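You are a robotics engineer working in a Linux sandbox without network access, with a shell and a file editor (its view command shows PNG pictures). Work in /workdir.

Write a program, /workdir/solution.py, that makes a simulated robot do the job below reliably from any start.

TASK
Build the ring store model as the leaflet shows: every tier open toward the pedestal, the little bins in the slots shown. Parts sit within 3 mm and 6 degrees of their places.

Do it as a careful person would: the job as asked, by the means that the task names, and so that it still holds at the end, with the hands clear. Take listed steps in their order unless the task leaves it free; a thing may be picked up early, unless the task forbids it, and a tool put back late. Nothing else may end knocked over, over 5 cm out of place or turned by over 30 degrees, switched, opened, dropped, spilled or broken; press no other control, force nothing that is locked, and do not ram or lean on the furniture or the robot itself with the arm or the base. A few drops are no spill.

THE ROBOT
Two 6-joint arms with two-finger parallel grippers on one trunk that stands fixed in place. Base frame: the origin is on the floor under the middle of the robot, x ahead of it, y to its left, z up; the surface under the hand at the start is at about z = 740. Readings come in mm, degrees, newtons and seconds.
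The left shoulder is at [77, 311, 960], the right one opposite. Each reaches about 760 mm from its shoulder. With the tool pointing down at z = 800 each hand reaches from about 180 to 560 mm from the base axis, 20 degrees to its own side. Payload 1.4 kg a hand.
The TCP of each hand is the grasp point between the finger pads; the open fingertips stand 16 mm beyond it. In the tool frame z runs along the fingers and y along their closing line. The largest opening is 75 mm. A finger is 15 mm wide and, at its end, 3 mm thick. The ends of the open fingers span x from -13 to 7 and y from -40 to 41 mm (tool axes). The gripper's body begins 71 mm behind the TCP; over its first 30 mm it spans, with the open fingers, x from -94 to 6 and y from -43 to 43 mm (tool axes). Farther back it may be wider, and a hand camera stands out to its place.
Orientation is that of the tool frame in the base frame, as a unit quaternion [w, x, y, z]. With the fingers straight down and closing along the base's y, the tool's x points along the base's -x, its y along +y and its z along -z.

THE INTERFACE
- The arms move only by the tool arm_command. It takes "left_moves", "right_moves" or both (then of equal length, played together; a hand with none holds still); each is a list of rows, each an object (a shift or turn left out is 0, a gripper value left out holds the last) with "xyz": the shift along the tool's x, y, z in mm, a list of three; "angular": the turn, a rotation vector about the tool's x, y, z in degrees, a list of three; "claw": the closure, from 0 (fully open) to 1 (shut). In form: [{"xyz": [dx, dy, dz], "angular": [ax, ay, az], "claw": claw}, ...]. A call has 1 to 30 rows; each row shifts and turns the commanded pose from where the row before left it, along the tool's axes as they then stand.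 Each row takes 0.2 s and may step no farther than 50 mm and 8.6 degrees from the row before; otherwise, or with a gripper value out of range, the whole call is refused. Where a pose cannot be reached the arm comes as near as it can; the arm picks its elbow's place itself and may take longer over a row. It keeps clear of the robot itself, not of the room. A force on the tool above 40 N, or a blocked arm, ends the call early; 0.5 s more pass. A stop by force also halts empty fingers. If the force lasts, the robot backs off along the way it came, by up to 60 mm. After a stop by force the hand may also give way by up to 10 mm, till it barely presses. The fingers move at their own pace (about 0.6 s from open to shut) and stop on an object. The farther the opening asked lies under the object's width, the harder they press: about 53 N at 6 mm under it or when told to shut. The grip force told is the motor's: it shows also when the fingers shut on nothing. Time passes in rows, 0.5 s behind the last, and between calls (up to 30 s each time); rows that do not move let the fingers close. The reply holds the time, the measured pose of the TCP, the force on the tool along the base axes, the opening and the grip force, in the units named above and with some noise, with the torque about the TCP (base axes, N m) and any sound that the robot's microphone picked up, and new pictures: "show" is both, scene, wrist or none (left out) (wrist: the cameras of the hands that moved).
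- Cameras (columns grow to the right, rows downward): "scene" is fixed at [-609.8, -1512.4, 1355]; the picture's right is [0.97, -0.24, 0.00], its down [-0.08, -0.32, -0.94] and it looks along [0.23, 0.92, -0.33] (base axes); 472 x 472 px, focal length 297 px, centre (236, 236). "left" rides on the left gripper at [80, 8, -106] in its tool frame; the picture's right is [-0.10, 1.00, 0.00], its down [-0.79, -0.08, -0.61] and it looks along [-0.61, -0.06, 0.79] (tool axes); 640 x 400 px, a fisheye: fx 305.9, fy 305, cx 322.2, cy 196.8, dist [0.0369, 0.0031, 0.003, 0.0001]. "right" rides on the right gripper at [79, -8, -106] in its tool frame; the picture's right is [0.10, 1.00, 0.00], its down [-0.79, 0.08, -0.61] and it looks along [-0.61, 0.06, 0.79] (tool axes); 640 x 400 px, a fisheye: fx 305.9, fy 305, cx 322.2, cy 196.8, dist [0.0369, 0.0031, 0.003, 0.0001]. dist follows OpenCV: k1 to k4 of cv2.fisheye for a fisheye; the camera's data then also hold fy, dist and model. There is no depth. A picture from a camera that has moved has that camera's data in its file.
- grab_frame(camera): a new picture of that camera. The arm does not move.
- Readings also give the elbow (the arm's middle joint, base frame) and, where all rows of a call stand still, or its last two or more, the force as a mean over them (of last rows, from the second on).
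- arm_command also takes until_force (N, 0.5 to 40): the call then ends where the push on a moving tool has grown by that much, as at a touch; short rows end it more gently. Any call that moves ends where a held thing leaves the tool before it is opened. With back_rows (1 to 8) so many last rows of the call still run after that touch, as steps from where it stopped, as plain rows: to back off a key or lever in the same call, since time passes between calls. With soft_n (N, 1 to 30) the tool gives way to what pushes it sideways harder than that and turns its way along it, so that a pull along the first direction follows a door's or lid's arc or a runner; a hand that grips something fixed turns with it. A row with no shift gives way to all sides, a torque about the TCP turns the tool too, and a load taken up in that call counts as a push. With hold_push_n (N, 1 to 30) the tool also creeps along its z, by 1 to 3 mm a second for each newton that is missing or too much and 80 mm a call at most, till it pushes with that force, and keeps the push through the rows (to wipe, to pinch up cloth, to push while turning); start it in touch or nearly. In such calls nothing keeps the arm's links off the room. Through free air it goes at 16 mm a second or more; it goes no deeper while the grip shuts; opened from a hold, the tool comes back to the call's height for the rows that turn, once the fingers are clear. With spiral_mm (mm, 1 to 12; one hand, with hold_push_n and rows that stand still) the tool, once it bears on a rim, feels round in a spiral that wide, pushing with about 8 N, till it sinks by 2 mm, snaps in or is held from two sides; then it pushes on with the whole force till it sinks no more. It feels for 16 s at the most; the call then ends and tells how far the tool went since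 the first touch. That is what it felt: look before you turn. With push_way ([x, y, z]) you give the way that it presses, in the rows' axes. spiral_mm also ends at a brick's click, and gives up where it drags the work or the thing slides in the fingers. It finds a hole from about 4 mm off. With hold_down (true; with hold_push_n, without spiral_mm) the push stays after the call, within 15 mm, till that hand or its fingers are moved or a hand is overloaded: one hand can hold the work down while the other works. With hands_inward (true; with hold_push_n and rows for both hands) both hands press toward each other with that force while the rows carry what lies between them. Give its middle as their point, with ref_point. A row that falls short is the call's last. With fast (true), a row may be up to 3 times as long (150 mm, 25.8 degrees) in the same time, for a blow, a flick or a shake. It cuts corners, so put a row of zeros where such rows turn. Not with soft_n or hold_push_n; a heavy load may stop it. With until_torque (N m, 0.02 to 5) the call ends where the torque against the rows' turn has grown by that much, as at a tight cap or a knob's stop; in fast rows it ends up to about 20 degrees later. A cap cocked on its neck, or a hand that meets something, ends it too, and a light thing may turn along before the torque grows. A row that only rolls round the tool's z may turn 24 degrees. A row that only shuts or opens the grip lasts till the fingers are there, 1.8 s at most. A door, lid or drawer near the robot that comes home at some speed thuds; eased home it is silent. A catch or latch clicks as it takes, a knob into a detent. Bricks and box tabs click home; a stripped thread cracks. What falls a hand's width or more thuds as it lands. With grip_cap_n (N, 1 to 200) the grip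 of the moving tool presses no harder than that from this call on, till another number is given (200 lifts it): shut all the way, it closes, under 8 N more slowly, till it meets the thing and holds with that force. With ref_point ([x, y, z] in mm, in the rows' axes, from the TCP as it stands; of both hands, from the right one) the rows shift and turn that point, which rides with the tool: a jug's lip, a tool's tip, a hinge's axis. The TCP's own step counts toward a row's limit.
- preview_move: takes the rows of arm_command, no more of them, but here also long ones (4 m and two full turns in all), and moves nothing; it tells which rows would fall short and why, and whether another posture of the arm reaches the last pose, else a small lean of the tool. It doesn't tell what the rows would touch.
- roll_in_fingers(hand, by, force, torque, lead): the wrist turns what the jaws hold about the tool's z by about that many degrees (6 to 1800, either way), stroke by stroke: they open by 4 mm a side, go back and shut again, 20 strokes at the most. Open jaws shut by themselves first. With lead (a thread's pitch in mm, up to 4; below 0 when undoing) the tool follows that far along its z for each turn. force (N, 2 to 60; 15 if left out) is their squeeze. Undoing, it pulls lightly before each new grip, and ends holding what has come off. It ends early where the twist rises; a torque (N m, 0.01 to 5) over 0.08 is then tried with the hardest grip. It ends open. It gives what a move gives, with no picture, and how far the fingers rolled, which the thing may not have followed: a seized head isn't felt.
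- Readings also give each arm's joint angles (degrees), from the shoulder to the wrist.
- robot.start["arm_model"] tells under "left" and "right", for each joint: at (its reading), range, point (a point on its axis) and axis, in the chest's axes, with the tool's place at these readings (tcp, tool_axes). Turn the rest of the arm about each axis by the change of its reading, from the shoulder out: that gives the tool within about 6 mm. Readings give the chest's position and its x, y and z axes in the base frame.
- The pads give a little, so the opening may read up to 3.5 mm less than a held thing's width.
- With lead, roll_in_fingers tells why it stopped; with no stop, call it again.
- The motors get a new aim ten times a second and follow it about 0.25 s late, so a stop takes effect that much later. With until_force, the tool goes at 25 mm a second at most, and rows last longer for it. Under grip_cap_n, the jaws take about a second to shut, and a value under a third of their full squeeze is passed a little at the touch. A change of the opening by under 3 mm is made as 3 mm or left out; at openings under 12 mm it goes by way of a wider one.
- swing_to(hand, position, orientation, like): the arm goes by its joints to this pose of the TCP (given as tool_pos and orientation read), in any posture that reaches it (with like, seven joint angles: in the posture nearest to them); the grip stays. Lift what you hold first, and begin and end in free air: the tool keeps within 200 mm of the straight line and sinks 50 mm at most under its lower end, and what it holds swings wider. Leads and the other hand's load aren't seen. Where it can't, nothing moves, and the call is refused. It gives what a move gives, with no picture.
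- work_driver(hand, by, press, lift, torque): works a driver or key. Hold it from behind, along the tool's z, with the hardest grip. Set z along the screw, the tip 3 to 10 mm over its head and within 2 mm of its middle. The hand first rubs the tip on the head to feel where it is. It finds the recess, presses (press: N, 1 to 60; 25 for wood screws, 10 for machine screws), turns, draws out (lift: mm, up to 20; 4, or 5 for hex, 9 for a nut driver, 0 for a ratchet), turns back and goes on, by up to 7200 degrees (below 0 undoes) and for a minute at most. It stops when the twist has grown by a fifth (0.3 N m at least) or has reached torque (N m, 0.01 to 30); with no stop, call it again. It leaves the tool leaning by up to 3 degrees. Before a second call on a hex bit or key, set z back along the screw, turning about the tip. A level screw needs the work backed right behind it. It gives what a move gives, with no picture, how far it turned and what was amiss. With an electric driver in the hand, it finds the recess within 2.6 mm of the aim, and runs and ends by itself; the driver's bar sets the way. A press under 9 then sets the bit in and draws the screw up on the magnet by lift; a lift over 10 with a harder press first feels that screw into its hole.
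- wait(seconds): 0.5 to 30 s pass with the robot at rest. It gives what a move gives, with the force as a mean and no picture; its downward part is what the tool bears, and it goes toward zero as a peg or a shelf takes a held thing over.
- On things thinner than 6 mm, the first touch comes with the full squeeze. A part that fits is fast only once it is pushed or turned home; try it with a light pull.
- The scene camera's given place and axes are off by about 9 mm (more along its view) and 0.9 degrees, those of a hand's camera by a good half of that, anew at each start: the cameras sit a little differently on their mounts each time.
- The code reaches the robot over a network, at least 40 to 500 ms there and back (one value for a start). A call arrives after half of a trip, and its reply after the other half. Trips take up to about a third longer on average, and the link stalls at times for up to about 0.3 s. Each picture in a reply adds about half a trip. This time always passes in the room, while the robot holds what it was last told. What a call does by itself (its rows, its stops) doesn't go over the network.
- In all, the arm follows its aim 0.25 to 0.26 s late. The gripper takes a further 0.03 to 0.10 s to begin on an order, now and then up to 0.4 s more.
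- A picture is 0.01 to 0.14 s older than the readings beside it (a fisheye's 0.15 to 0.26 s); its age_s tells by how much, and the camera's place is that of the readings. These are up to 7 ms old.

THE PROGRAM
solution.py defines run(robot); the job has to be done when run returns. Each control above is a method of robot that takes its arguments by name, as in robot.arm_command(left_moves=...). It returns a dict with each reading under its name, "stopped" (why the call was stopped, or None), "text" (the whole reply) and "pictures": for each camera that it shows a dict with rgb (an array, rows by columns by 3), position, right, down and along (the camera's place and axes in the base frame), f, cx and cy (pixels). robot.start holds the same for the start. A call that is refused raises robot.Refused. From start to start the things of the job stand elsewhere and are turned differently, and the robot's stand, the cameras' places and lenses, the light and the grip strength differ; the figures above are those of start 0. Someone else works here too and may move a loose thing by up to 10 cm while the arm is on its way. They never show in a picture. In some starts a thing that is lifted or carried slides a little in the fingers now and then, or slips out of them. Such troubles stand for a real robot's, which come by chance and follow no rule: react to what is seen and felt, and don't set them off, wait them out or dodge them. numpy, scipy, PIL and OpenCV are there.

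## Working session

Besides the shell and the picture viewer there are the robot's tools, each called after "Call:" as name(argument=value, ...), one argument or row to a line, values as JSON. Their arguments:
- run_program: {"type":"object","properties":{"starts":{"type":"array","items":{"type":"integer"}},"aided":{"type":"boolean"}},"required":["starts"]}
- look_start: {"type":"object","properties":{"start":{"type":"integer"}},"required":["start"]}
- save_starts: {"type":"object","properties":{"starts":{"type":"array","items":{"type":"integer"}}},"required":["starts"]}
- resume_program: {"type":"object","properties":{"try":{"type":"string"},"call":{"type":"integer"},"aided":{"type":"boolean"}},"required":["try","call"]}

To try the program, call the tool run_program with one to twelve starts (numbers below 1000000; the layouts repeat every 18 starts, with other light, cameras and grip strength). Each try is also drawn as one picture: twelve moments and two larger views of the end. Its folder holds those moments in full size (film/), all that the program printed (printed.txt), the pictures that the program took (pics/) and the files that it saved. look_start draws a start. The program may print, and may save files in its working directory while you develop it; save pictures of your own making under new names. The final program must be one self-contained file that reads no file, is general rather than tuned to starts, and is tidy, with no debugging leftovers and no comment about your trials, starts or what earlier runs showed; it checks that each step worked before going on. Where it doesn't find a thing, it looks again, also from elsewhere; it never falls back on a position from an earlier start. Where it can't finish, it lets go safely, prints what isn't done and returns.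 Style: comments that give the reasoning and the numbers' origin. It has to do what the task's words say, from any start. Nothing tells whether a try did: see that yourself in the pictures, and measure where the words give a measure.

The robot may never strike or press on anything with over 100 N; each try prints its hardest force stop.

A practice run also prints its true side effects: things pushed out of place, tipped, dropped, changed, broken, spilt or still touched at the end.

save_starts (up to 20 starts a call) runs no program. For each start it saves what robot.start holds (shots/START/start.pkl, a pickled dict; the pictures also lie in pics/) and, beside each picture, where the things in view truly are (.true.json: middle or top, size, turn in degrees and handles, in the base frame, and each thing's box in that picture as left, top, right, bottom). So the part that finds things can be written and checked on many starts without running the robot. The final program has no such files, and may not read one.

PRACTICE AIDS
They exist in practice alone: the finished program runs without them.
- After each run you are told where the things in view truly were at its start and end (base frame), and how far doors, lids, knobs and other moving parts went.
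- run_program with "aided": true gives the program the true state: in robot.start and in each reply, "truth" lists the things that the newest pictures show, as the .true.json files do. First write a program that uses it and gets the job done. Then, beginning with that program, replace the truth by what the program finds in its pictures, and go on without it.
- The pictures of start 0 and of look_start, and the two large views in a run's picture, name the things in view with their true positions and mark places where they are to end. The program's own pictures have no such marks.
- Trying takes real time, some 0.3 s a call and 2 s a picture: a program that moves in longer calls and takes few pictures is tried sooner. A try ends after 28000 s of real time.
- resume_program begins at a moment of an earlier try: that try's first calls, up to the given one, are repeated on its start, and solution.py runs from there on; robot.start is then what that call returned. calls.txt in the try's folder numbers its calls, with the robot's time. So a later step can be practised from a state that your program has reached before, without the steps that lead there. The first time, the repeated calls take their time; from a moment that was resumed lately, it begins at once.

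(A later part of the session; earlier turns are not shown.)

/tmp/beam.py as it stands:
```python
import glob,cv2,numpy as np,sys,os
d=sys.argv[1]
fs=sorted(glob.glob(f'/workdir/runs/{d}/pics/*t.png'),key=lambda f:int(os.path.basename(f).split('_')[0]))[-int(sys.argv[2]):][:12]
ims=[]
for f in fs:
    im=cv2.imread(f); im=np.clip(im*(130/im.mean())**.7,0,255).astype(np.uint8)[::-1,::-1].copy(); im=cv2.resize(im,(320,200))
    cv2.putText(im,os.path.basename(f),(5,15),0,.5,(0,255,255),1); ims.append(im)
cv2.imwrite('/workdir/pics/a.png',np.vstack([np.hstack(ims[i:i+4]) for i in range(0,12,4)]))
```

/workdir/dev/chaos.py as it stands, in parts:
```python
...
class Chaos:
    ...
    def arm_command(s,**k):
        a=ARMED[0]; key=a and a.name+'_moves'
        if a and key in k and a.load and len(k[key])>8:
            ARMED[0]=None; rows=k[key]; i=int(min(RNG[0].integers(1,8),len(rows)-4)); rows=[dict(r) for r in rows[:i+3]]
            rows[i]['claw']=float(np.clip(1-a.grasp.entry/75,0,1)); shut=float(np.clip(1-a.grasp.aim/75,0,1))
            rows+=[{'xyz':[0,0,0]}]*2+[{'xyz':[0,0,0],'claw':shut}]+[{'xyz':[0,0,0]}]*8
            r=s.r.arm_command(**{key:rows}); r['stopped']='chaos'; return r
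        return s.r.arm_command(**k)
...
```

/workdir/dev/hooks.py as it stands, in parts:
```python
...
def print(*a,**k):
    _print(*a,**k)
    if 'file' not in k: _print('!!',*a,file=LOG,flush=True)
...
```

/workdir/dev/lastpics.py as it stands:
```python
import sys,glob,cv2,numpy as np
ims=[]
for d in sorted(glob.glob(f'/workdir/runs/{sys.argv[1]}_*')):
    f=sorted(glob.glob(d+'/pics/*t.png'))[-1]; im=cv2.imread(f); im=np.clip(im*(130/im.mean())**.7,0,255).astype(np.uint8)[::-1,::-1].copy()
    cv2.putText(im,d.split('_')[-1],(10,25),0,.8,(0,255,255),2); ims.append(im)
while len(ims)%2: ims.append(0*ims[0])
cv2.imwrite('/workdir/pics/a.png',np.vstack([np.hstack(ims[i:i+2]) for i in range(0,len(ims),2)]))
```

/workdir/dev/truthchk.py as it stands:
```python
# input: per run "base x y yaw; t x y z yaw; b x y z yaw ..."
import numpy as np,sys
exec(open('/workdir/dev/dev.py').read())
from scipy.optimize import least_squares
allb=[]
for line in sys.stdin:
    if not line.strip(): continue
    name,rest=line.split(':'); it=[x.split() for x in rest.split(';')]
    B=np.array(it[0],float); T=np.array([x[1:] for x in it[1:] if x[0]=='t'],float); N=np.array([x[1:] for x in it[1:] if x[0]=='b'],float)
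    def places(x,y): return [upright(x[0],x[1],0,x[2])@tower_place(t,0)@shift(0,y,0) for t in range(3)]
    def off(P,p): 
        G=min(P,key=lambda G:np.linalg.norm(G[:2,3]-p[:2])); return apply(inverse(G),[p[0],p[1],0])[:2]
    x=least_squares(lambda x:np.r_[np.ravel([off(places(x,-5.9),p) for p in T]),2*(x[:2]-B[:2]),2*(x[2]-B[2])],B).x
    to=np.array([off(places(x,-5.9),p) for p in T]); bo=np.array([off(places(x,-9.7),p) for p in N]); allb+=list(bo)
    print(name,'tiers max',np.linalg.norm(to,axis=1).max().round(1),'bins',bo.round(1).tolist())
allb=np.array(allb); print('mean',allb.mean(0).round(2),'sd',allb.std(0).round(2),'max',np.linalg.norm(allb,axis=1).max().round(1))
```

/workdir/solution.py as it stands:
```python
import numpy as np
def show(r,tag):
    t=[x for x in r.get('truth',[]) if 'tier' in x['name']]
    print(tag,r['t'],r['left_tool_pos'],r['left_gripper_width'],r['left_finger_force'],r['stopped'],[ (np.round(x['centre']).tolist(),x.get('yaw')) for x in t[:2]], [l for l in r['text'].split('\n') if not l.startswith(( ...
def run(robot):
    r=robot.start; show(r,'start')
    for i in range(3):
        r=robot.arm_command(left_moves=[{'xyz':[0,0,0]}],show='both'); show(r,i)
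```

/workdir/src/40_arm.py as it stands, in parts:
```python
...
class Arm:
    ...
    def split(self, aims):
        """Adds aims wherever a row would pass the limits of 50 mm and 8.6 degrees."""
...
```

Call:
resume_program(
  try="066_start126",
  call=44,
  aided=true,
)

```text
start 126: the program ran to its end; ended at 191 s after 3 calls; force stops 0; side effects: rm tier00 on the floor; picture: runs/068_start126/film.png
truly, at the start (base frame, mm): model base middle [478.0, 46.0, 751.0], turned -88.0 degrees; rack tier middle [290.0, 257.0, 762.0], turned -37.0 degrees; rack tier middle [384.0, 250.0, 762.0], turned 79.0 degrees; rack tier middle [295.0, 474.0, 762.0], turned 49.0 degrees; model bin middle [372.0, -393.0, 755.0], turned 97.0 degrees; model bin middle [334.0, -502.0, 755.0], turned 62.0 degrees; rack tier middle [294.0, 128.0, 762.0], turned -18.0 degrees; rack tier middle [465.0, 392.0, 762.0], turned -52.0 degrees; rack tier middle [331.0, 359.0, 762.0], turned 65.0 degrees; model bin middle [296.0, -402.0, 755.0], turned 144.0 degrees; model bin middle [420.0, -152.0, 755.0], turned -94.0 degrees; rack tier middle [482.0, 266.0, 762.0], turned 157.0 degrees; rack tier middle [683.0, 404.0, 762.0], turned 115.0 degrees; rack tier middle [414.0, 516.0, 762.0], turned 163.0 degrees; model bin middle [310.0, -110.0, 755.0], turned 70.0 degrees; model bin middle [513.0, -181.0, 755.0], turned -66.0 degrees
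truly, at the end (base frame, mm): model base middle [478.0, 46.0, 751.0], turned -88.0 degrees; rack tier middle [-648.0, 929.0, 22.0], turned 69.0 degrees; rack tier middle [384.0, 250.0, 762.0], turned 79.0 degrees; rack tier middle [295.0, 474.0, 762.0], turned 49.0 degrees; model bin middle [372.0, -393.0, 755.0], turned 97.0 degrees; model bin middle [334.0, -502.0, 755.0], turned 62.0 degrees; rack tier middle [294.0, 128.0, 762.0], turned -18.0 degrees; rack tier middle [465.0, 392.0, 762.0], turned -52.0 degrees; rack tier middle [331.0, 359.0, 762.0], turned 65.0 degrees; model bin middle [296.0, -402.0, 755.0], turned 144.0 degrees; model bin middle [420.0, -152.0, 755.0], turned -94.0 degrees; rack tier middle [482.0, 266.0, 762.0], turned 157.0 degrees; rack tier middle [683.0, 404.0, 762.0], turned 115.0 degrees; rack tier middle [414.0, 516.0, 762.0], turned 163.0 degrees; model bin middle [310.0, -110.0, 755.0], turned 70.0 degrees; model bin middle [513.0, -181.0, 755.0], turned -66.0 degrees
start 187.3 [316.9, 250.1, 853.4] 27.7 0.1 stopped in row 8 (left hand): the held thing left the tool; the commanded pose is now the measured one [([-604.0, 905.0, 54.0], 31.0), ([384.0, 250.0, 762.0], 79.0)] ['heard: thud', 'stopped in row 8 (left hand): the held thing left the tool; the commanded pose is now the measured one']
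0 188.4 [316.9, 250.1, 853.5] 11.8 0.0 None [([-648.0, 929.0, 22.0], 69.0), ([384.0, 250.0, 762.0], 79.0)] []
1 189.7 [316.9, 250.1, 853.5] 0.0 0.1 None [([-648.0, 929.0, 22.0], 69.0), ([384.0, 250.0, 762.0], 79.0)] []
2 191.0 [316.9, 250.1, 853.4] 0.0 0.1 None [([-648.0, 929.0, 22.0], 69.0), ([384.0, 250.0, 762.0], 79.0)] []
```

```bash
cd /workdir; cp /tmp/solution_065.py solution.py; for d in runs/06[0-6]_*; do s=$(grep -v "^The ring store is built" $d/printed.txt | grep -v "fell short: stopped in row" | cut -c1-70 | tr '\n' '|'); [ -n "$s" ] && echo "$(basename $d): ${s:0:330}"; done; ls -d runs/06[0-6]_* | wc -l
```

```text
060_start86: Setback: a bin is not where it was.|
060_start87: Setback: a tier is not where it was.|
060_start88: Setback: a pedestal is not where it was.|
060_start93: Setback: a bin is not where it was.|
061_start103: Setback: the tier has slipped out of the fingers.|Setback: the bin does not show in the fingers.|Setback: the pedestal has slipped out of the fingers.|Setback: the right arm fell short: a pose was out of reach.|
062_start104: Setback: the bin does not show in the fingers.|Setback: the bin does not show in the fingers.|
062_start107: Setback: the tier has slipped out of the fingers.|
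063_start103: Setback: the tier has slipped out of the fingers.|Setback: the figure has slipped out of the fingers.|calls 548 MB 445 real 862 missing []|
063_start104: Setback: a bin is not where it was.|Setback: the bin does not show in the fingers.|Setback: the bin does not show in the fingers.|calls 489 MB 409 real 676 missing []|
064_start112: Setback: a tier is not where it was.|
064_start114: Setback: the tier has slipped out of the fingers.|Setback: the pedestal has slipped out of the fingers.|
065_start118: Setback: a tier is not where it was.|
065_start133: Setback: the fingers did not get hold of the bin.|Setback: a bin is not where it was.|Setback: the pedestal has slipped out of the fingers.|
066_start124: Setback: a beam is not where it was.|
066_start126: Setback: the tier has slipped out of the fingers.|Stopped: a tier is nowhere to be found on the table.|Not done: tier 1 of the left tower, tier 1 of the middle tower, tier 1|
38
```

```bash
cd /workdir; ls runs/067_start126/pics | grep left.png; python - <<'E'
import cv2,numpy as np,glob,json
fs=sorted(glob.glob('runs/067_start126/pics/*left.png'))[-6:]
ims=[]
for f in fs:
    im=cv2.imread(f)[:300,140:560].copy(); cv2.putText(im,f.split('/')[-1],(5,20),0,.7,(0,255,255),2); ims.append(im)
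cv2.imwrite('pics/a.png',np.vstack([np.hstack(ims[i:i+3]) for i in range(0,6,3)]))
E
```

```text
065_left.png
066_left.png
067_left.png
068_left.png
069_left.png
070_left.png
071_left.png
072_left.png
```

View /workdir/pics/a.png

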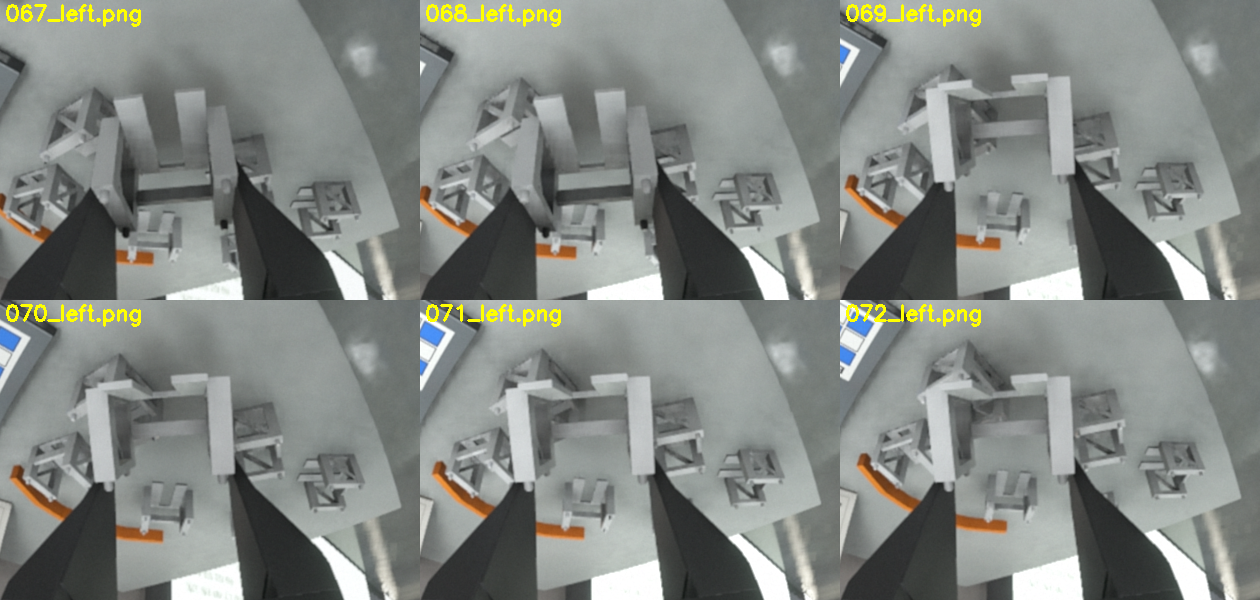

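```bash
cd /workdir; cat > solution.py <<'E'
import numpy as np
from scipy.spatial.transform import Rotation
def show(r,tag):
    t=[x for x in r.get('truth',[]) if 'tier' in x['name']]
    print(tag,r['t'],r['left_tool_pos'],r['left_gripper_width'],r['left_finger_force'],r['stopped'],[ (np.round(x['centre']).tolist(),x.get('yaw')) for x in t[:1]])
def run(robot):
    r=robot.start; show(r,'start')
    w,x,y,z=r['left_orientation']; R=Rotation.from_quat([x,y,z,w]).as_matrix()
    row=lambda *d:{'xyz':(R.T@np.array(d,float)).tolist()}
    r=robot.arm_command(left_moves=[row(0,0,-5)]*2,show='both'); show(r,'deeper')
    r=robot.arm_command(left_moves=[{'claw':1}],grip_cap_n=20,show='both'); show(r,'grip')
    r=robot.arm_command(left_moves=[row(0,0,8)]*4,show='both'); show(r,'lift')
    r=robot.arm_command(left_moves=[row(0,0,25)]*2+[row(25,-10,3)]*6,show='both'); show(r,'move')
    r=robot.arm_command(left_moves=[row(0,0,0)]*3,show='both'); show(r,'rest')
E
```

```text
(no output)
```

Call:
resume_program(
  try="066_start126",
  call=41,
  aided=true,
)

```text
start 126: the program ran to its end; ended at 190 s after 5 calls; force stops 0; side effects: none; picture: runs/069_start126/film.png
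truly, at the start (base frame, mm): model base middle [478.0, 46.0, 751.0], turned -88.0 degrees; rack tier middle [290.0, 257.0, 762.0], turned -37.0 degrees; rack tier middle [384.0, 250.0, 762.0], turned 79.0 degrees; rack tier middle [295.0, 474.0, 762.0], turned 49.0 degrees; model bin middle [372.0, -393.0, 755.0], turned 97.0 degrees; model bin middle [334.0, -502.0, 755.0], turned 62.0 degrees; rack tier middle [294.0, 128.0, 762.0], turned -18.0 degrees; rack tier middle [465.0, 392.0, 762.0], turned -52.0 degrees; rack tier middle [331.0, 359.0, 762.0], turned 65.0 degrees; model bin middle [296.0, -402.0, 755.0], turned 144.0 degrees; model bin middle [420.0, -152.0, 755.0], turned -94.0 degrees; rack tier middle [482.0, 266.0, 762.0], turned 157.0 degrees; rack tier middle [683.0, 404.0, 762.0], turned 115.0 degrees; rack tier middle [414.0, 516.0, 762.0], turned 163.0 degrees; model bin middle [310.0, -110.0, 755.0], turned 70.0 degrees; model bin middle [513.0, -181.0, 755.0], turned -66.0 degrees
truly, at the end (base frame, mm): model base middle [478.0, 46.0, 751.0], turned -88.0 degrees; rack tier middle [323.0, 281.0, 769.0], turned 159.0 degrees; rack tier middle [386.0, 245.0, 762.0], turned 81.0 degrees; rack tier middle [295.0, 474.0, 762.0], turned 49.0 degrees; model bin middle [372.0, -393.0, 755.0], turned 97.0 degrees; model bin middle [334.0, -502.0, 755.0], turned 62.0 degrees; rack tier middle [294.0, 128.0, 762.0], turned -18.0 degrees; rack tier middle [465.0, 392.0, 762.0], turned -52.0 degrees; rack tier middle [331.0, 359.0, 762.0], turned 65.0 degrees; model bin middle [296.0, -402.0, 755.0], turned 144.0 degrees; model bin middle [420.0, -152.0, 755.0], turned -94.0 degrees; rack tier middle [482.0, 266.0, 762.0], turned 157.0 degrees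; rack tier middle [683.0, 404.0, 762.0], turned 115.0 degrees; rack tier middle [414.0, 516.0, 762.0], turned 163.0 degrees; model bin middle [310.0, -110.0, 755.0], turned 70.0 degrees; model bin middle [513.0, -181.0, 755.0], turned -66.0 degrees
start 179.0 [287.6, 262.5, 770.3] 75.0 0.2 None [([290.0, 257.0, 762.0], -37.0)]
deeper 180.3 [286.1, 262.6, 761.1] 75.0 0.0 None [([290.0, 257.0, 762.0], -37.0)]
grip 182.8 [286.4, 262.7, 760.0] 56.8 14.9 None [([290.0, 257.0, 762.0], -37.0)]
lift 184.7 [281.1, 263.9, 783.1] 56.8 16.5 None [([284.0, 259.0, 784.0], -37.0)]
move 188.1 [383.6, 222.6, 851.3] 30.0 0.1 stopped in row 7 (left hand): the held thing left the tool; the commanded pose is now the measured one [([323.0, 281.0, 769.0], 159.0)]
rest 189.8 [383.7, 222.7, 851.3] 0.0 0.1 None [([323.0, 281.0, 769.0], 159.0)]
```

```bash
cd /workdir; cp /tmp/solution_065.py solution.py; cat src/[1-9]*.py | cmp - solution.py && echo restored
```

```text
restored
```

Call:
run_program(
  starts=[127,128,129,130,131,132],
)

```text
start 127: the program ran to its end; ended at 1727 s after 556 calls; force stops 0; side effects: none; picture: runs/070_start127/film.png
truly, at the start (base frame, mm): model base middle [495.0, -10.0, 751.0], turned -90.0 degrees; rack tier middle [337.0, 191.0, 762.0], turned 126.0 degrees; rack tier middle [328.0, 293.0, 762.0], turned -73.0 degrees; rack tier middle [381.0, 390.0, 762.0], turned 175.0 degrees; model bin middle [342.0, -428.0, 755.0], turned -167.0 degrees; model bin middle [677.0, -359.0, 755.0], turned 154.0 degrees; rack tier middle [430.0, 229.0, 762.0], turned -109.0 degrees; rack tier middle [711.0, 269.0, 762.0], turned 176.0 degrees; rack tier middle [469.0, 470.0, 762.0], turned -178.0 degrees; model bin middle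 [395.0, -265.0, 755.0], turned 47.0 degrees; model bin middle [378.0, -361.0, 755.0], turned -99.0 degrees; rack tier middle [526.0, 237.0, 762.0], turned 23.0 degrees; rack tier middle [648.0, 455.0, 762.0], turned -17.0 degrees; rack tier middle [485.0, 350.0, 762.0], turned -82.0 degrees; model bin middle [463.0, -343.0, 755.0], turned -20.0 degrees; model bin middle [322.0, 47.0, 755.0], turned 160.0 degrees
truly, at the end (base frame, mm): model base middle [495.0, -10.0, 751.0], turned -90.0 degrees; rack tier middle [538.0, -91.0, 815.0], turned -125.0 degrees; rack tier middle [564.0, -10.0, 776.0], turned -90.0 degrees; rack tier middle [564.0, -10.0, 815.0], turned -90.0 degrees; model bin middle [536.0, 70.0, 772.0], turned -54.0 degrees; model bin middle [536.0, -88.0, 850.0], turned 55.0 degrees; rack tier middle [538.0, 71.0, 776.0], turned -55.0 degrees; rack tier middle [563.0, -10.0, 854.0], turned -90.0 degrees; rack tier middle [538.0, 71.0, 854.0], turned -55.0 degrees; model bin middle [536.0, -89.0, 772.0], turned 55.0 degrees; model bin middle [560.0, -10.0, 811.0], turned -89.0 degrees; rack tier middle [538.0, 71.0, 815.0], turned -55.0 degrees; rack tier middle [538.0, -91.0, 854.0], turned -125.0 degrees; rack tier middle [538.0, -91.0, 776.0], turned -125.0 degrees; model bin middle [560.0, -9.0, 850.0], turned -90.0 degrees; model bin middle [535.0, -89.0, 811.0], turned 56.0 degrees
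Setback: the left arm fell short: stopped in row 5 (left hand): the held thing left the tool; the commanded pose is now the measured one.
Setback: the tier has slipped out of the fingers.
The ring store is built.

start 128: the program ran to its end; ended at 1702 s after 573 calls; force stops 0; side effects: none; picture: runs/070_start128/film.png
truly, at the start (base frame, mm): model base middle [417.0, -162.0, 751.0], turned -179.0 degrees; rack tier middle [228.0, -253.0, 762.0], turned 0.0 degrees; rack tier middle [293.0, 33.0, 762.0], turned -84.0 degrees; rack tier middle [280.0, 345.0, 762.0], turned -128.0 degrees; model bin middle [233.0, -382.0, 755.0], turned 29.0 degrees; model bin middle [510.0, -329.0, 755.0], turned -142.0 degrees; rack tier middle [500.0, 43.0, 762.0], turned -151.0 degrees; rack tier middle [315.0, 151.0, 762.0], turned -102.0 degrees; rack tier middle [304.0, 240.0, 762.0], turned 8.0 degrees; model bin middle [380.0, -632.0, 755.0], turned -157.0 degrees; model bin middle [275.0, -628.0, 755.0], turned -80.0 degrees; rack tier middle [385.0, 19.0, 762.0], turned 15.0 degrees; rack tier middle [434.0, 143.0, 762.0], turned -96.0 degrees; rack tier middle [449.0, 255.0, 762.0], turned 68.0 degrees; model bin middle [512.0, -511.0, 755.0], turned -73.0 degrees; model bin middle [466.0, -604.0, 755.0], turned -128.0 degrees
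truly, at the end (base frame, mm): model base middle [417.0, -162.0, 751.0], turned -179.0 degrees; rack tier middle [498.0, -204.0, 776.0], turned -144.0 degrees; rack tier middle [498.0, -204.0, 815.0], turned -144.0 degrees; rack tier middle [337.0, -207.0, 854.0], turned 146.0 degrees; model bin middle [417.0, -226.0, 850.0], turned -180.0 degrees; model bin middle [495.0, -202.0, 772.0], turned -145.0 degrees; rack tier middle [418.0, -231.0, 815.0], turned -179.0 degrees; rack tier middle [337.0, -207.0, 776.0], turned 146.0 degrees; rack tier middle [498.0, -204.0, 854.0], turned -144.0 degrees; model bin middle [338.0, -202.0, 811.0], turned -34.0 degrees; model bin middle [338.0, -202.0, 772.0], turned -34.0 degrees; rack tier middle [418.0, -231.0, 776.0], turned -179.0 degrees; rack tier middle [337.0, -207.0, 815.0], turned 146.0 degrees; rack tier middle [418.0, -231.0, 854.0], turned -179.0 degrees; model bin middle [419.0, -226.0, 811.0], turned 1.0 degrees; model bin middle [339.0, -203.0, 850.0], turned -35.0 degrees
The ring store is built.

start 129: the program ran to its end; ended at 1941 s after 616 calls; force stops 0; side effects: none; picture: runs/070_start129/film.png
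truly, at the start (base frame, mm): model base middle [445.0, -10.0, 751.0], turned -90.0 degrees; rack tier middle [274.0, 192.0, 762.0], turned -3.0 degrees; rack tier middle [277.0, 62.0, 762.0], turned -81.0 degrees; rack tier middle [289.0, 434.0, 762.0], turned 105.0 degrees; model bin middle [275.0, -49.0, 755.0], turned 60.0 degrees; model bin middle [598.0, -246.0, 755.0], turned -18.0 degrees; rack tier middle [305.0, 305.0, 762.0], turned 178.0 degrees; rack tier middle [365.0, 198.0, 762.0], turned 144.0 degrees; rack tier middle [372.0, 407.0, 762.0], turned -5.0 degrees; model bin middle [295.0, -347.0, 755.0], turned 83.0 degrees; model bin middle [441.0, -361.0, 755.0], turned 70.0 degrees; rack tier middle [685.0, 313.0, 762.0], turned 143.0 degrees; rack tier middle [467.0, 280.0, 762.0], turned 65.0 degrees; rack tier middle [471.0, 431.0, 762.0], turned 53.0 degrees; model bin middle [365.0, -230.0, 755.0], turned 61.0 degrees; model bin middle [595.0, -163.0, 755.0], turned -166.0 degrees
truly, at the end (base frame, mm): model base middle [445.0, -10.0, 751.0], turned -90.0 degrees; rack tier middle [488.0, 71.0, 815.0], turned -55.0 degrees; rack tier middle [489.0, -91.0, 776.0], turned -125.0 degrees; rack tier middle [488.0, 70.0, 854.0], turned -55.0 degrees; model bin middle [487.0, -88.0, 811.0], turned -125.0 degrees; model bin middle [510.0, -9.0, 811.0], turned -90.0 degrees; rack tier middle [488.0, 71.0, 776.0], turned -55.0 degrees; rack tier middle [514.0, -10.0, 815.0], turned -90.0 degrees; rack tier middle [514.0, -10.0, 776.0], turned -90.0 degrees; model bin middle [486.0, -89.0, 850.0], turned -125.0 degrees; model bin middle [487.0, -89.0, 772.0], turned 55.0 degrees; rack tier middle [489.0, -91.0, 854.0], turned -125.0 degrees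; rack tier middle [489.0, -91.0, 815.0], turned -125.0 degrees; rack tier middle [514.0, -10.0, 854.0], turned -90.0 degrees; model bin middle [486.0, 69.0, 850.0], turned 126.0 degrees; model bin middle [511.0, -11.0, 850.0], turned -91.0 degrees
Setback: a tier is not where it was.
Setback: the left arm fell short: stopped in row 8 (left hand): the held thing left the tool; the commanded pose is now the measured one.
Setback: the tier has slipped out of the fingers.
The ring store is built.

start 130: the program ran to its end; ended at 1800 s after 557 calls; force stops 0; side effects: none; picture: runs/070_start130/film.png
truly, at the start (base frame, mm): model base middle [441.0, -156.0, 751.0], turned -94.0 degrees; rack tier middle [231.0, -78.0, 762.0], turned 35.0 degrees; rack tier middle [242.0, 159.0, 762.0], turned -133.0 degrees; rack tier middle [228.0, 55.0, 762.0], turned 129.0 degrees; model bin middle [190.0, -680.0, 755.0], turned 5.0 degrees; model bin middle [285.0, -472.0, 755.0], turned 140.0 degrees; rack tier middle [362.0, 54.0, 762.0], turned -80.0 degrees; rack tier middle [247.0, 267.0, 762.0], turned 53.0 degrees; rack tier middle [344.0, 264.0, 762.0], turned 103.0 degrees; model bin middle [253.0, -565.0, 755.0], turned 130.0 degrees; model bin middle [371.0, -539.0, 755.0], turned -22.0 degrees; rack tier middle [348.0, 170.0, 762.0], turned -146.0 degrees; rack tier middle [429.0, 137.0, 762.0], turned -87.0 degrees; rack tier middle [656.0, 127.0, 762.0], turned -47.0 degrees; model bin middle [386.0, -368.0, 755.0], turned -46.0 degrees; model bin middle [463.0, -397.0, 755.0], turned 93.0 degrees
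truly, at the end (base frame, mm): model base middle [441.0, -156.0, 751.0], turned -94.0 degrees; rack tier middle [479.0, -239.0, 815.0], turned -129.0 degrees; rack tier middle [479.0, -239.0, 776.0], turned -129.0 degrees; rack tier middle [491.0, -78.0, 854.0], turned -59.0 degrees; model bin middle [507.0, -161.0, 850.0], turned 86.0 degrees; model bin middle [477.0, -236.0, 772.0], turned 50.0 degrees; rack tier middle [490.0, -78.0, 776.0], turned -59.0 degrees; rack tier middle [479.0, -239.0, 854.0], turned -129.0 degrees; rack tier middle [510.0, -161.0, 854.0], turned -94.0 degrees; model bin middle [507.0, -161.0, 811.0], turned -94.0 degrees; model bin middle [475.0, -238.0, 811.0], turned 50.0 degrees; rack tier middle [510.0, -161.0, 815.0], turned -94.0 degrees; rack tier middle [510.0, -161.0, 776.0], turned -94.0 degrees; rack tier middle [490.0, -78.0, 815.0], turned -59.0 degrees; model bin middle [488.0, -81.0, 772.0], turned -60.0 degrees; model bin middle [475.0, -238.0, 850.0], turned 49.0 degrees
Setback: a tier is not where it was.
The ring store is built.

start 131: the program ran to its end; ended at 1500 s after 440 calls; force stops 0; side effects: none; picture: runs/070_start131/film.png
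truly, at the start (base frame, mm): model base middle [404.0, -174.0, 751.0], turned -89.0 degrees; rack tier middle [226.0, -79.0, 762.0], turned -83.0 degrees; rack tier middle [237.0, 39.0, 762.0], turned 128.0 degrees; rack tier middle [230.0, 217.0, 762.0], turned -102.0 degrees; model bin middle [234.0, -166.0, 755.0], turned -79.0 degrees; model bin middle [267.0, -397.0, 755.0], turned -17.0 degrees; rack tier middle [417.0, 42.0, 762.0], turned 84.0 degrees; rack tier middle [329.0, 70.0, 762.0], turned -84.0 degrees; rack tier middle [342.0, 175.0, 762.0], turned 115.0 degrees; model bin middle [277.0, -514.0, 755.0], turned -102.0 degrees; model bin middle [565.0, -553.0, 755.0], turned -134.0 degrees; rack tier middle [351.0, 276.0, 762.0], turned -128.0 degrees; rack tier middle [433.0, 169.0, 762.0], turned -75.0 degrees; rack tier middle [578.0, 296.0, 762.0], turned 21.0 degrees; model bin middle [393.0, -463.0, 755.0], turned 32.0 degrees; model bin middle [439.0, -357.0, 755.0], turned -75.0 degrees
truly, at the end (base frame, mm): model base middle [404.0, -174.0, 751.0], turned -89.0 degrees; rack tier middle [449.0, -254.0, 776.0], turned -124.0 degrees; rack tier middle [449.0, -253.0, 854.0], turned -124.0 degrees; rack tier middle [449.0, -253.0, 815.0], turned -124.0 degrees; model bin middle [443.0, -92.0, 850.0], turned -54.0 degrees; model bin middle [445.0, -252.0, 811.0], turned 57.0 degrees; rack tier middle [473.0, -172.0, 776.0], turned -89.0 degrees; rack tier middle [446.0, -92.0, 776.0], turned -54.0 degrees; rack tier middle [473.0, -171.0, 854.0], turned -89.0 degrees; model bin middle [444.0, -251.0, 850.0], turned -125.0 degrees; model bin middle [470.0, -172.0, 850.0], turned -90.0 degrees; rack tier middle [473.0, -172.0, 815.0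], turned -89.0 degrees; rack tier middle [446.0, -91.0, 815.0], turned -54.0 degrees; rack tier middle [446.0, -91.0, 854.0], turned -54.0 degrees; model bin middle [446.0, -252.0, 772.0], turned 55.0 degrees; model bin middle [443.0, -93.0, 772.0], turned -54.0 degrees
The ring store is built.

start 132: the program ran to its end; ended at 1891 s after 591 calls; force stops 0; side effects: none; picture: runs/070_start132/film.png
truly, at the start (base frame, mm): model base middle [473.0, -31.0, 751.0], turned -77.0 degrees; rack tier middle [288.0, -72.0, 762.0], turned 90.0 degrees; rack tier middle [277.0, 126.0, 762.0], turned -136.0 degrees; rack tier middle [290.0, 251.0, 762.0], turned -140.0 degrees; model bin middle [278.0, -175.0, 755.0], turned -120.0 degrees; model bin middle [382.0, -253.0, 755.0], turned -1.0 degrees; rack tier middle [382.0, 191.0, 762.0], turned -95.0 degrees; rack tier middle [487.0, 208.0, 762.0], turned -57.0 degrees; rack tier middle [366.0, 380.0, 762.0], turned -176.0 degrees; model bin middle [302.0, -375.0, 755.0], turned -77.0 degrees; model bin middle [508.0, -410.0, 755.0], turned 118.0 degrees; rack tier middle [423.0, 513.0, 762.0], turned -107.0 degrees; rack tier middle [700.0, 281.0, 762.0], turned -114.0 degrees; rack tier middle [489.0, 359.0, 762.0], turned 145.0 degrees; model bin middle [369.0, -447.0, 755.0], turned 81.0 degrees; model bin middle [630.0, -329.0, 755.0], turned 160.0 degrees
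truly, at the end (base frame, mm): model base middle [473.0, -31.0, 751.0], turned -77.0 degrees; rack tier middle [497.0, 58.0, 854.0], turned -41.0 degrees; rack tier middle [540.0, -15.0, 815.0], turned -77.0 degrees; rack tier middle [534.0, -100.0, 854.0], turned -112.0 degrees; model bin middle [494.0, 54.0, 850.0], turned 138.0 degrees; model bin middle [531.0, -99.0, 811.0], turned -112.0 degrees; rack tier middle [497.0, 58.0, 776.0], turned -42.0 degrees; rack tier middle [540.0, -15.0, 776.0], turned -77.0 degrees; rack tier middle [497.0, 58.0, 815.0], turned -42.0 degrees; model bin middle [531.0, -97.0, 850.0], turned -111.0 degrees; model bin middle [531.0, -98.0, 772.0], turned 68.0 degrees; rack tier middle [534.0, -100.0, 776.0], turned -112.0 degrees; rack tier middle [534.0, -100.0, 815.0], turned -112.0 degrees; rack tier middle [540.0, -15.0, 854.0], turned -77.0 degrees; model bin middle [495.0, 55.0, 772.0], turned 139.0 degrees; model bin middle [536.0, -16.0, 850.0], turned 104.0 degrees
The ring store is built.
```

```bash
cd /workdir; python dev/truthchk.py <<'E'
127: 495 -10 -90; t 538 -91 815 -125; t 564 -10 776 -90; t 564 -10 815 -90; b 536 70 772 -54; b 536 -88 850 55; t 538 71 776 -55; t 563 -10 854 -90; t 538 71 854 -55; b 536 -89 772 55; b 560 -10 811 -89; t 538 71 815 -55; t 538 -91 854 -125; t 538 -91 776 -125; b 560 -9 850 -90; b 535 -89 811 56
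128: 417 -162 -179; t 498 -204 776 -144; t 498 -204 815 -144; t 337 -207 854 146; b 417 -226 850 -180; b 495 -202 772 -145; t 418 -231 815 -179; t 337 -207 776 146; t 498 -204 854 -144; b 338 -202 811 -34; b 338 -202 772 -34; t 418 -231 776 -179; t 337 -207 815 146; t 418 -231 854 -179; b 419 -226 811 1; b 339 -203 850 -35
129: 445 -10 -90; t 488 71 815 -55; t 489 -91 776 -125; t 488 70 854 -55; b 487 -88 811 -125; b 510 -9 811 -90; t 488 71 776 -55; t 514 -10 815 -90; t 514 -10 776 -90; b 486 -89 850 -125; b 487 -89 772 55; t 489 -91 854 -125; t 489 -91 815 -125; t 514 -10 854 -90; b 486 69 850 126; b 511 -11 850 -91
130: 441 -156 -94; t 479 -239 815 -129; t 479 -239 776 -129; t 491 -78 854 -59; b 507 -161 850 86; b 477 -236 772 50; t 490 -78 776 -59; t 479 -239 854 -129; t 510 -161 854 -94; b 507 -161 811 -94; b 475 -238 811 50; t 510 -161 815 -94; t 510 -161 776 -94; t 490 -78 815 -59; b 488 -81 772 -60; b 475 -238 850 49
131: 404 -174 -89; t 449 -254 776 -124; t 449 -253 854 -124; t 449 -253 815 -124; b 443 -92 850 -54; b 445 -252 811 57; t 473 -172 776 -89; t 446 -92 776 -54; t 473 -171 854 -89; b 444 -251 850 -125; b 470 -172 850 -90; t 473 -172 815 -89; t 446 -91 815 -54; t 446 -91 854 -54; b 446 -252 772 55; b 443 -93 772 -54
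132: 473 -31 -77; t 497 58 854 -41; t 540 -15 815 -77; t 534 -100 854 -112; b 494 54 850 138; b 531 -99 811 -112; t 497 58 776 -42; t 540 -15 776 -77; t 497 58 815 -42; b 531 -97 850 -111; b 531 -98 772 68; t 534 -100 776 -112; t 534 -100 815 -112; t 540 -15 854 -77; b 495 55 772 139; b 536 -16 850 104
E
python dev/lastpics.py 070; cp pics/a.png pics/l070.png
```

```text
127 tiers max 0.8 bins [[-0.5, 1.4], [-1.2, 0.3], [-0.3, 0.8], [0.0, 0.0], [-1.0, 0.0], [0.2, 0.0]]
128 tiers max 0.6 bins [[1.0, -1.3], [1.6, -0.0], [1.6, -1.1], [1.6, -1.1], [-1.0, -1.3], [0.2, -0.8]]
129 tiers max 1.0 bins [[-1.4, 0.5], [-1.0, -0.3], [-0.0, 0.3], [-0.6, 1.1], [0.3, 0.9], [1.0, 0.7]]
130 tiers max 0.7 bins [[0.6, 0.8], [-1.6, 0.0], [0.6, 0.8], [1.2, -0.3], [1.4, 0.3], [1.2, -0.3]]
131 tiers max 1.0 bins [[-1.3, 1.2], [1.1, -0.5], [0.8, -1.9], [-0.1, 0.7], [0.5, 0.3], [-0.5, 0.6]]
132 tiers max 0.3 bins [[0.4, -1.1], [0.3, 0.8], [-1.6, 0.1], [-0.6, 0.4], [0.5, 0.3], [-0.2, -0.6]]
mean [0.09 0.06] sd [0.95 0.79] max 2.1
```

View /workdir/pics/l070.png

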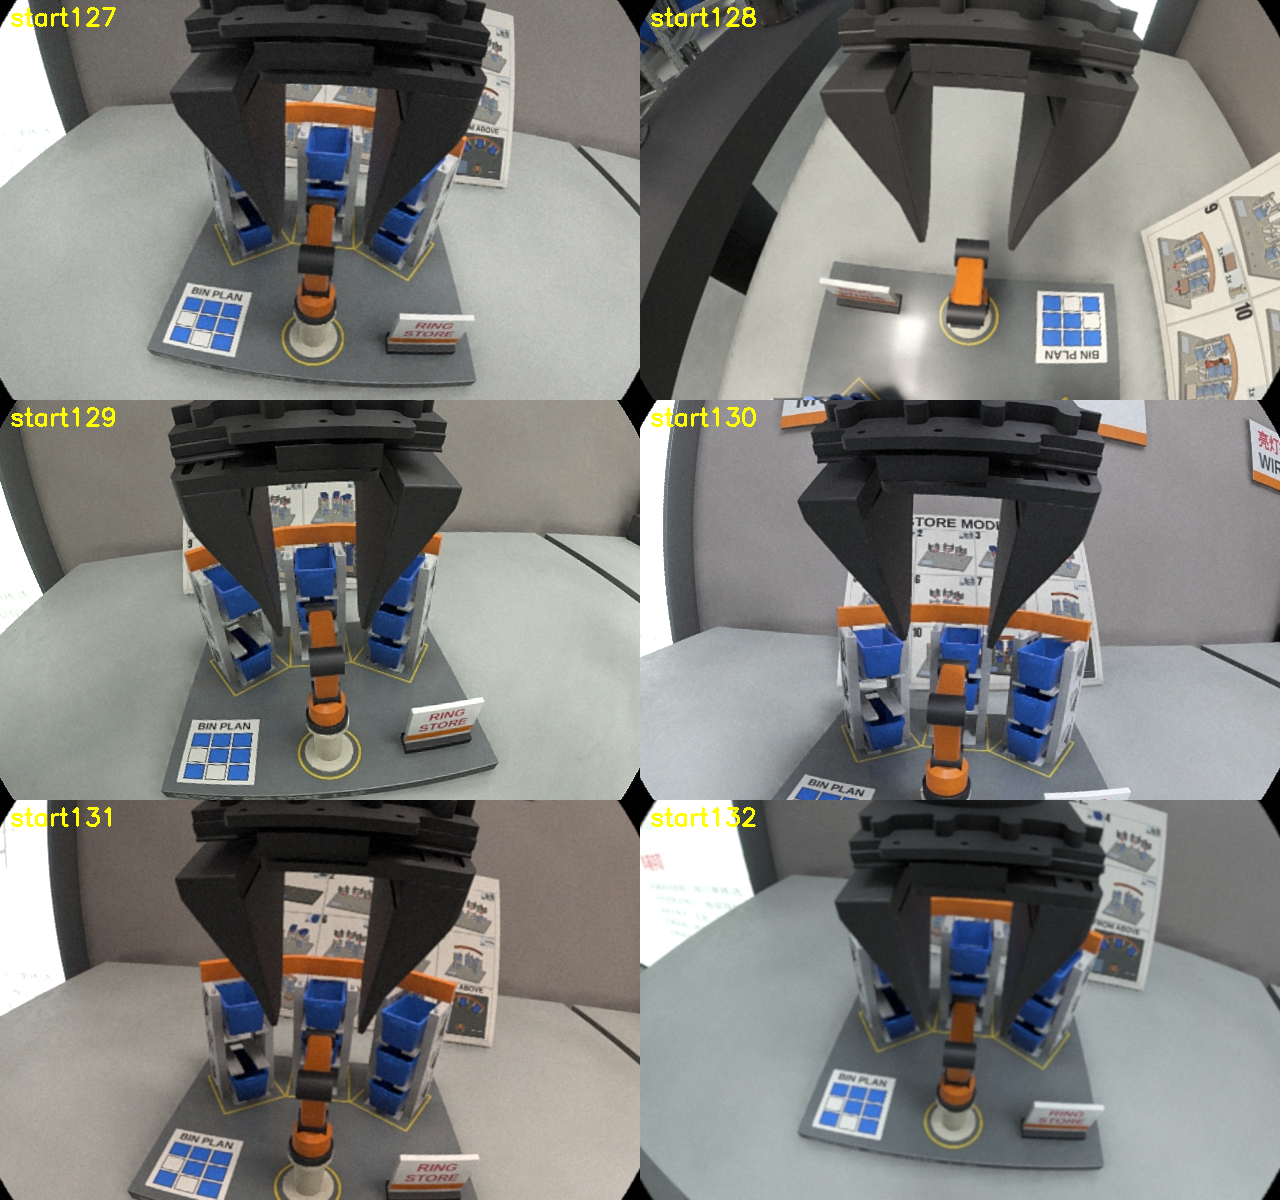

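```bash
cd /workdir; python /tmp/beam.py 070_start128 26; cp pics/a.png pics/b128.png; python /tmp/beam.py 070_start130 18; python -c "
import cv2,numpy as np
cv2.imwrite('/workdir/pics/b.png',np.vstack([cv2.imread('/workdir/pics/b128.png'),cv2.imread('/workdir/pics/a.png')]))"
```

```text
(no output)
```

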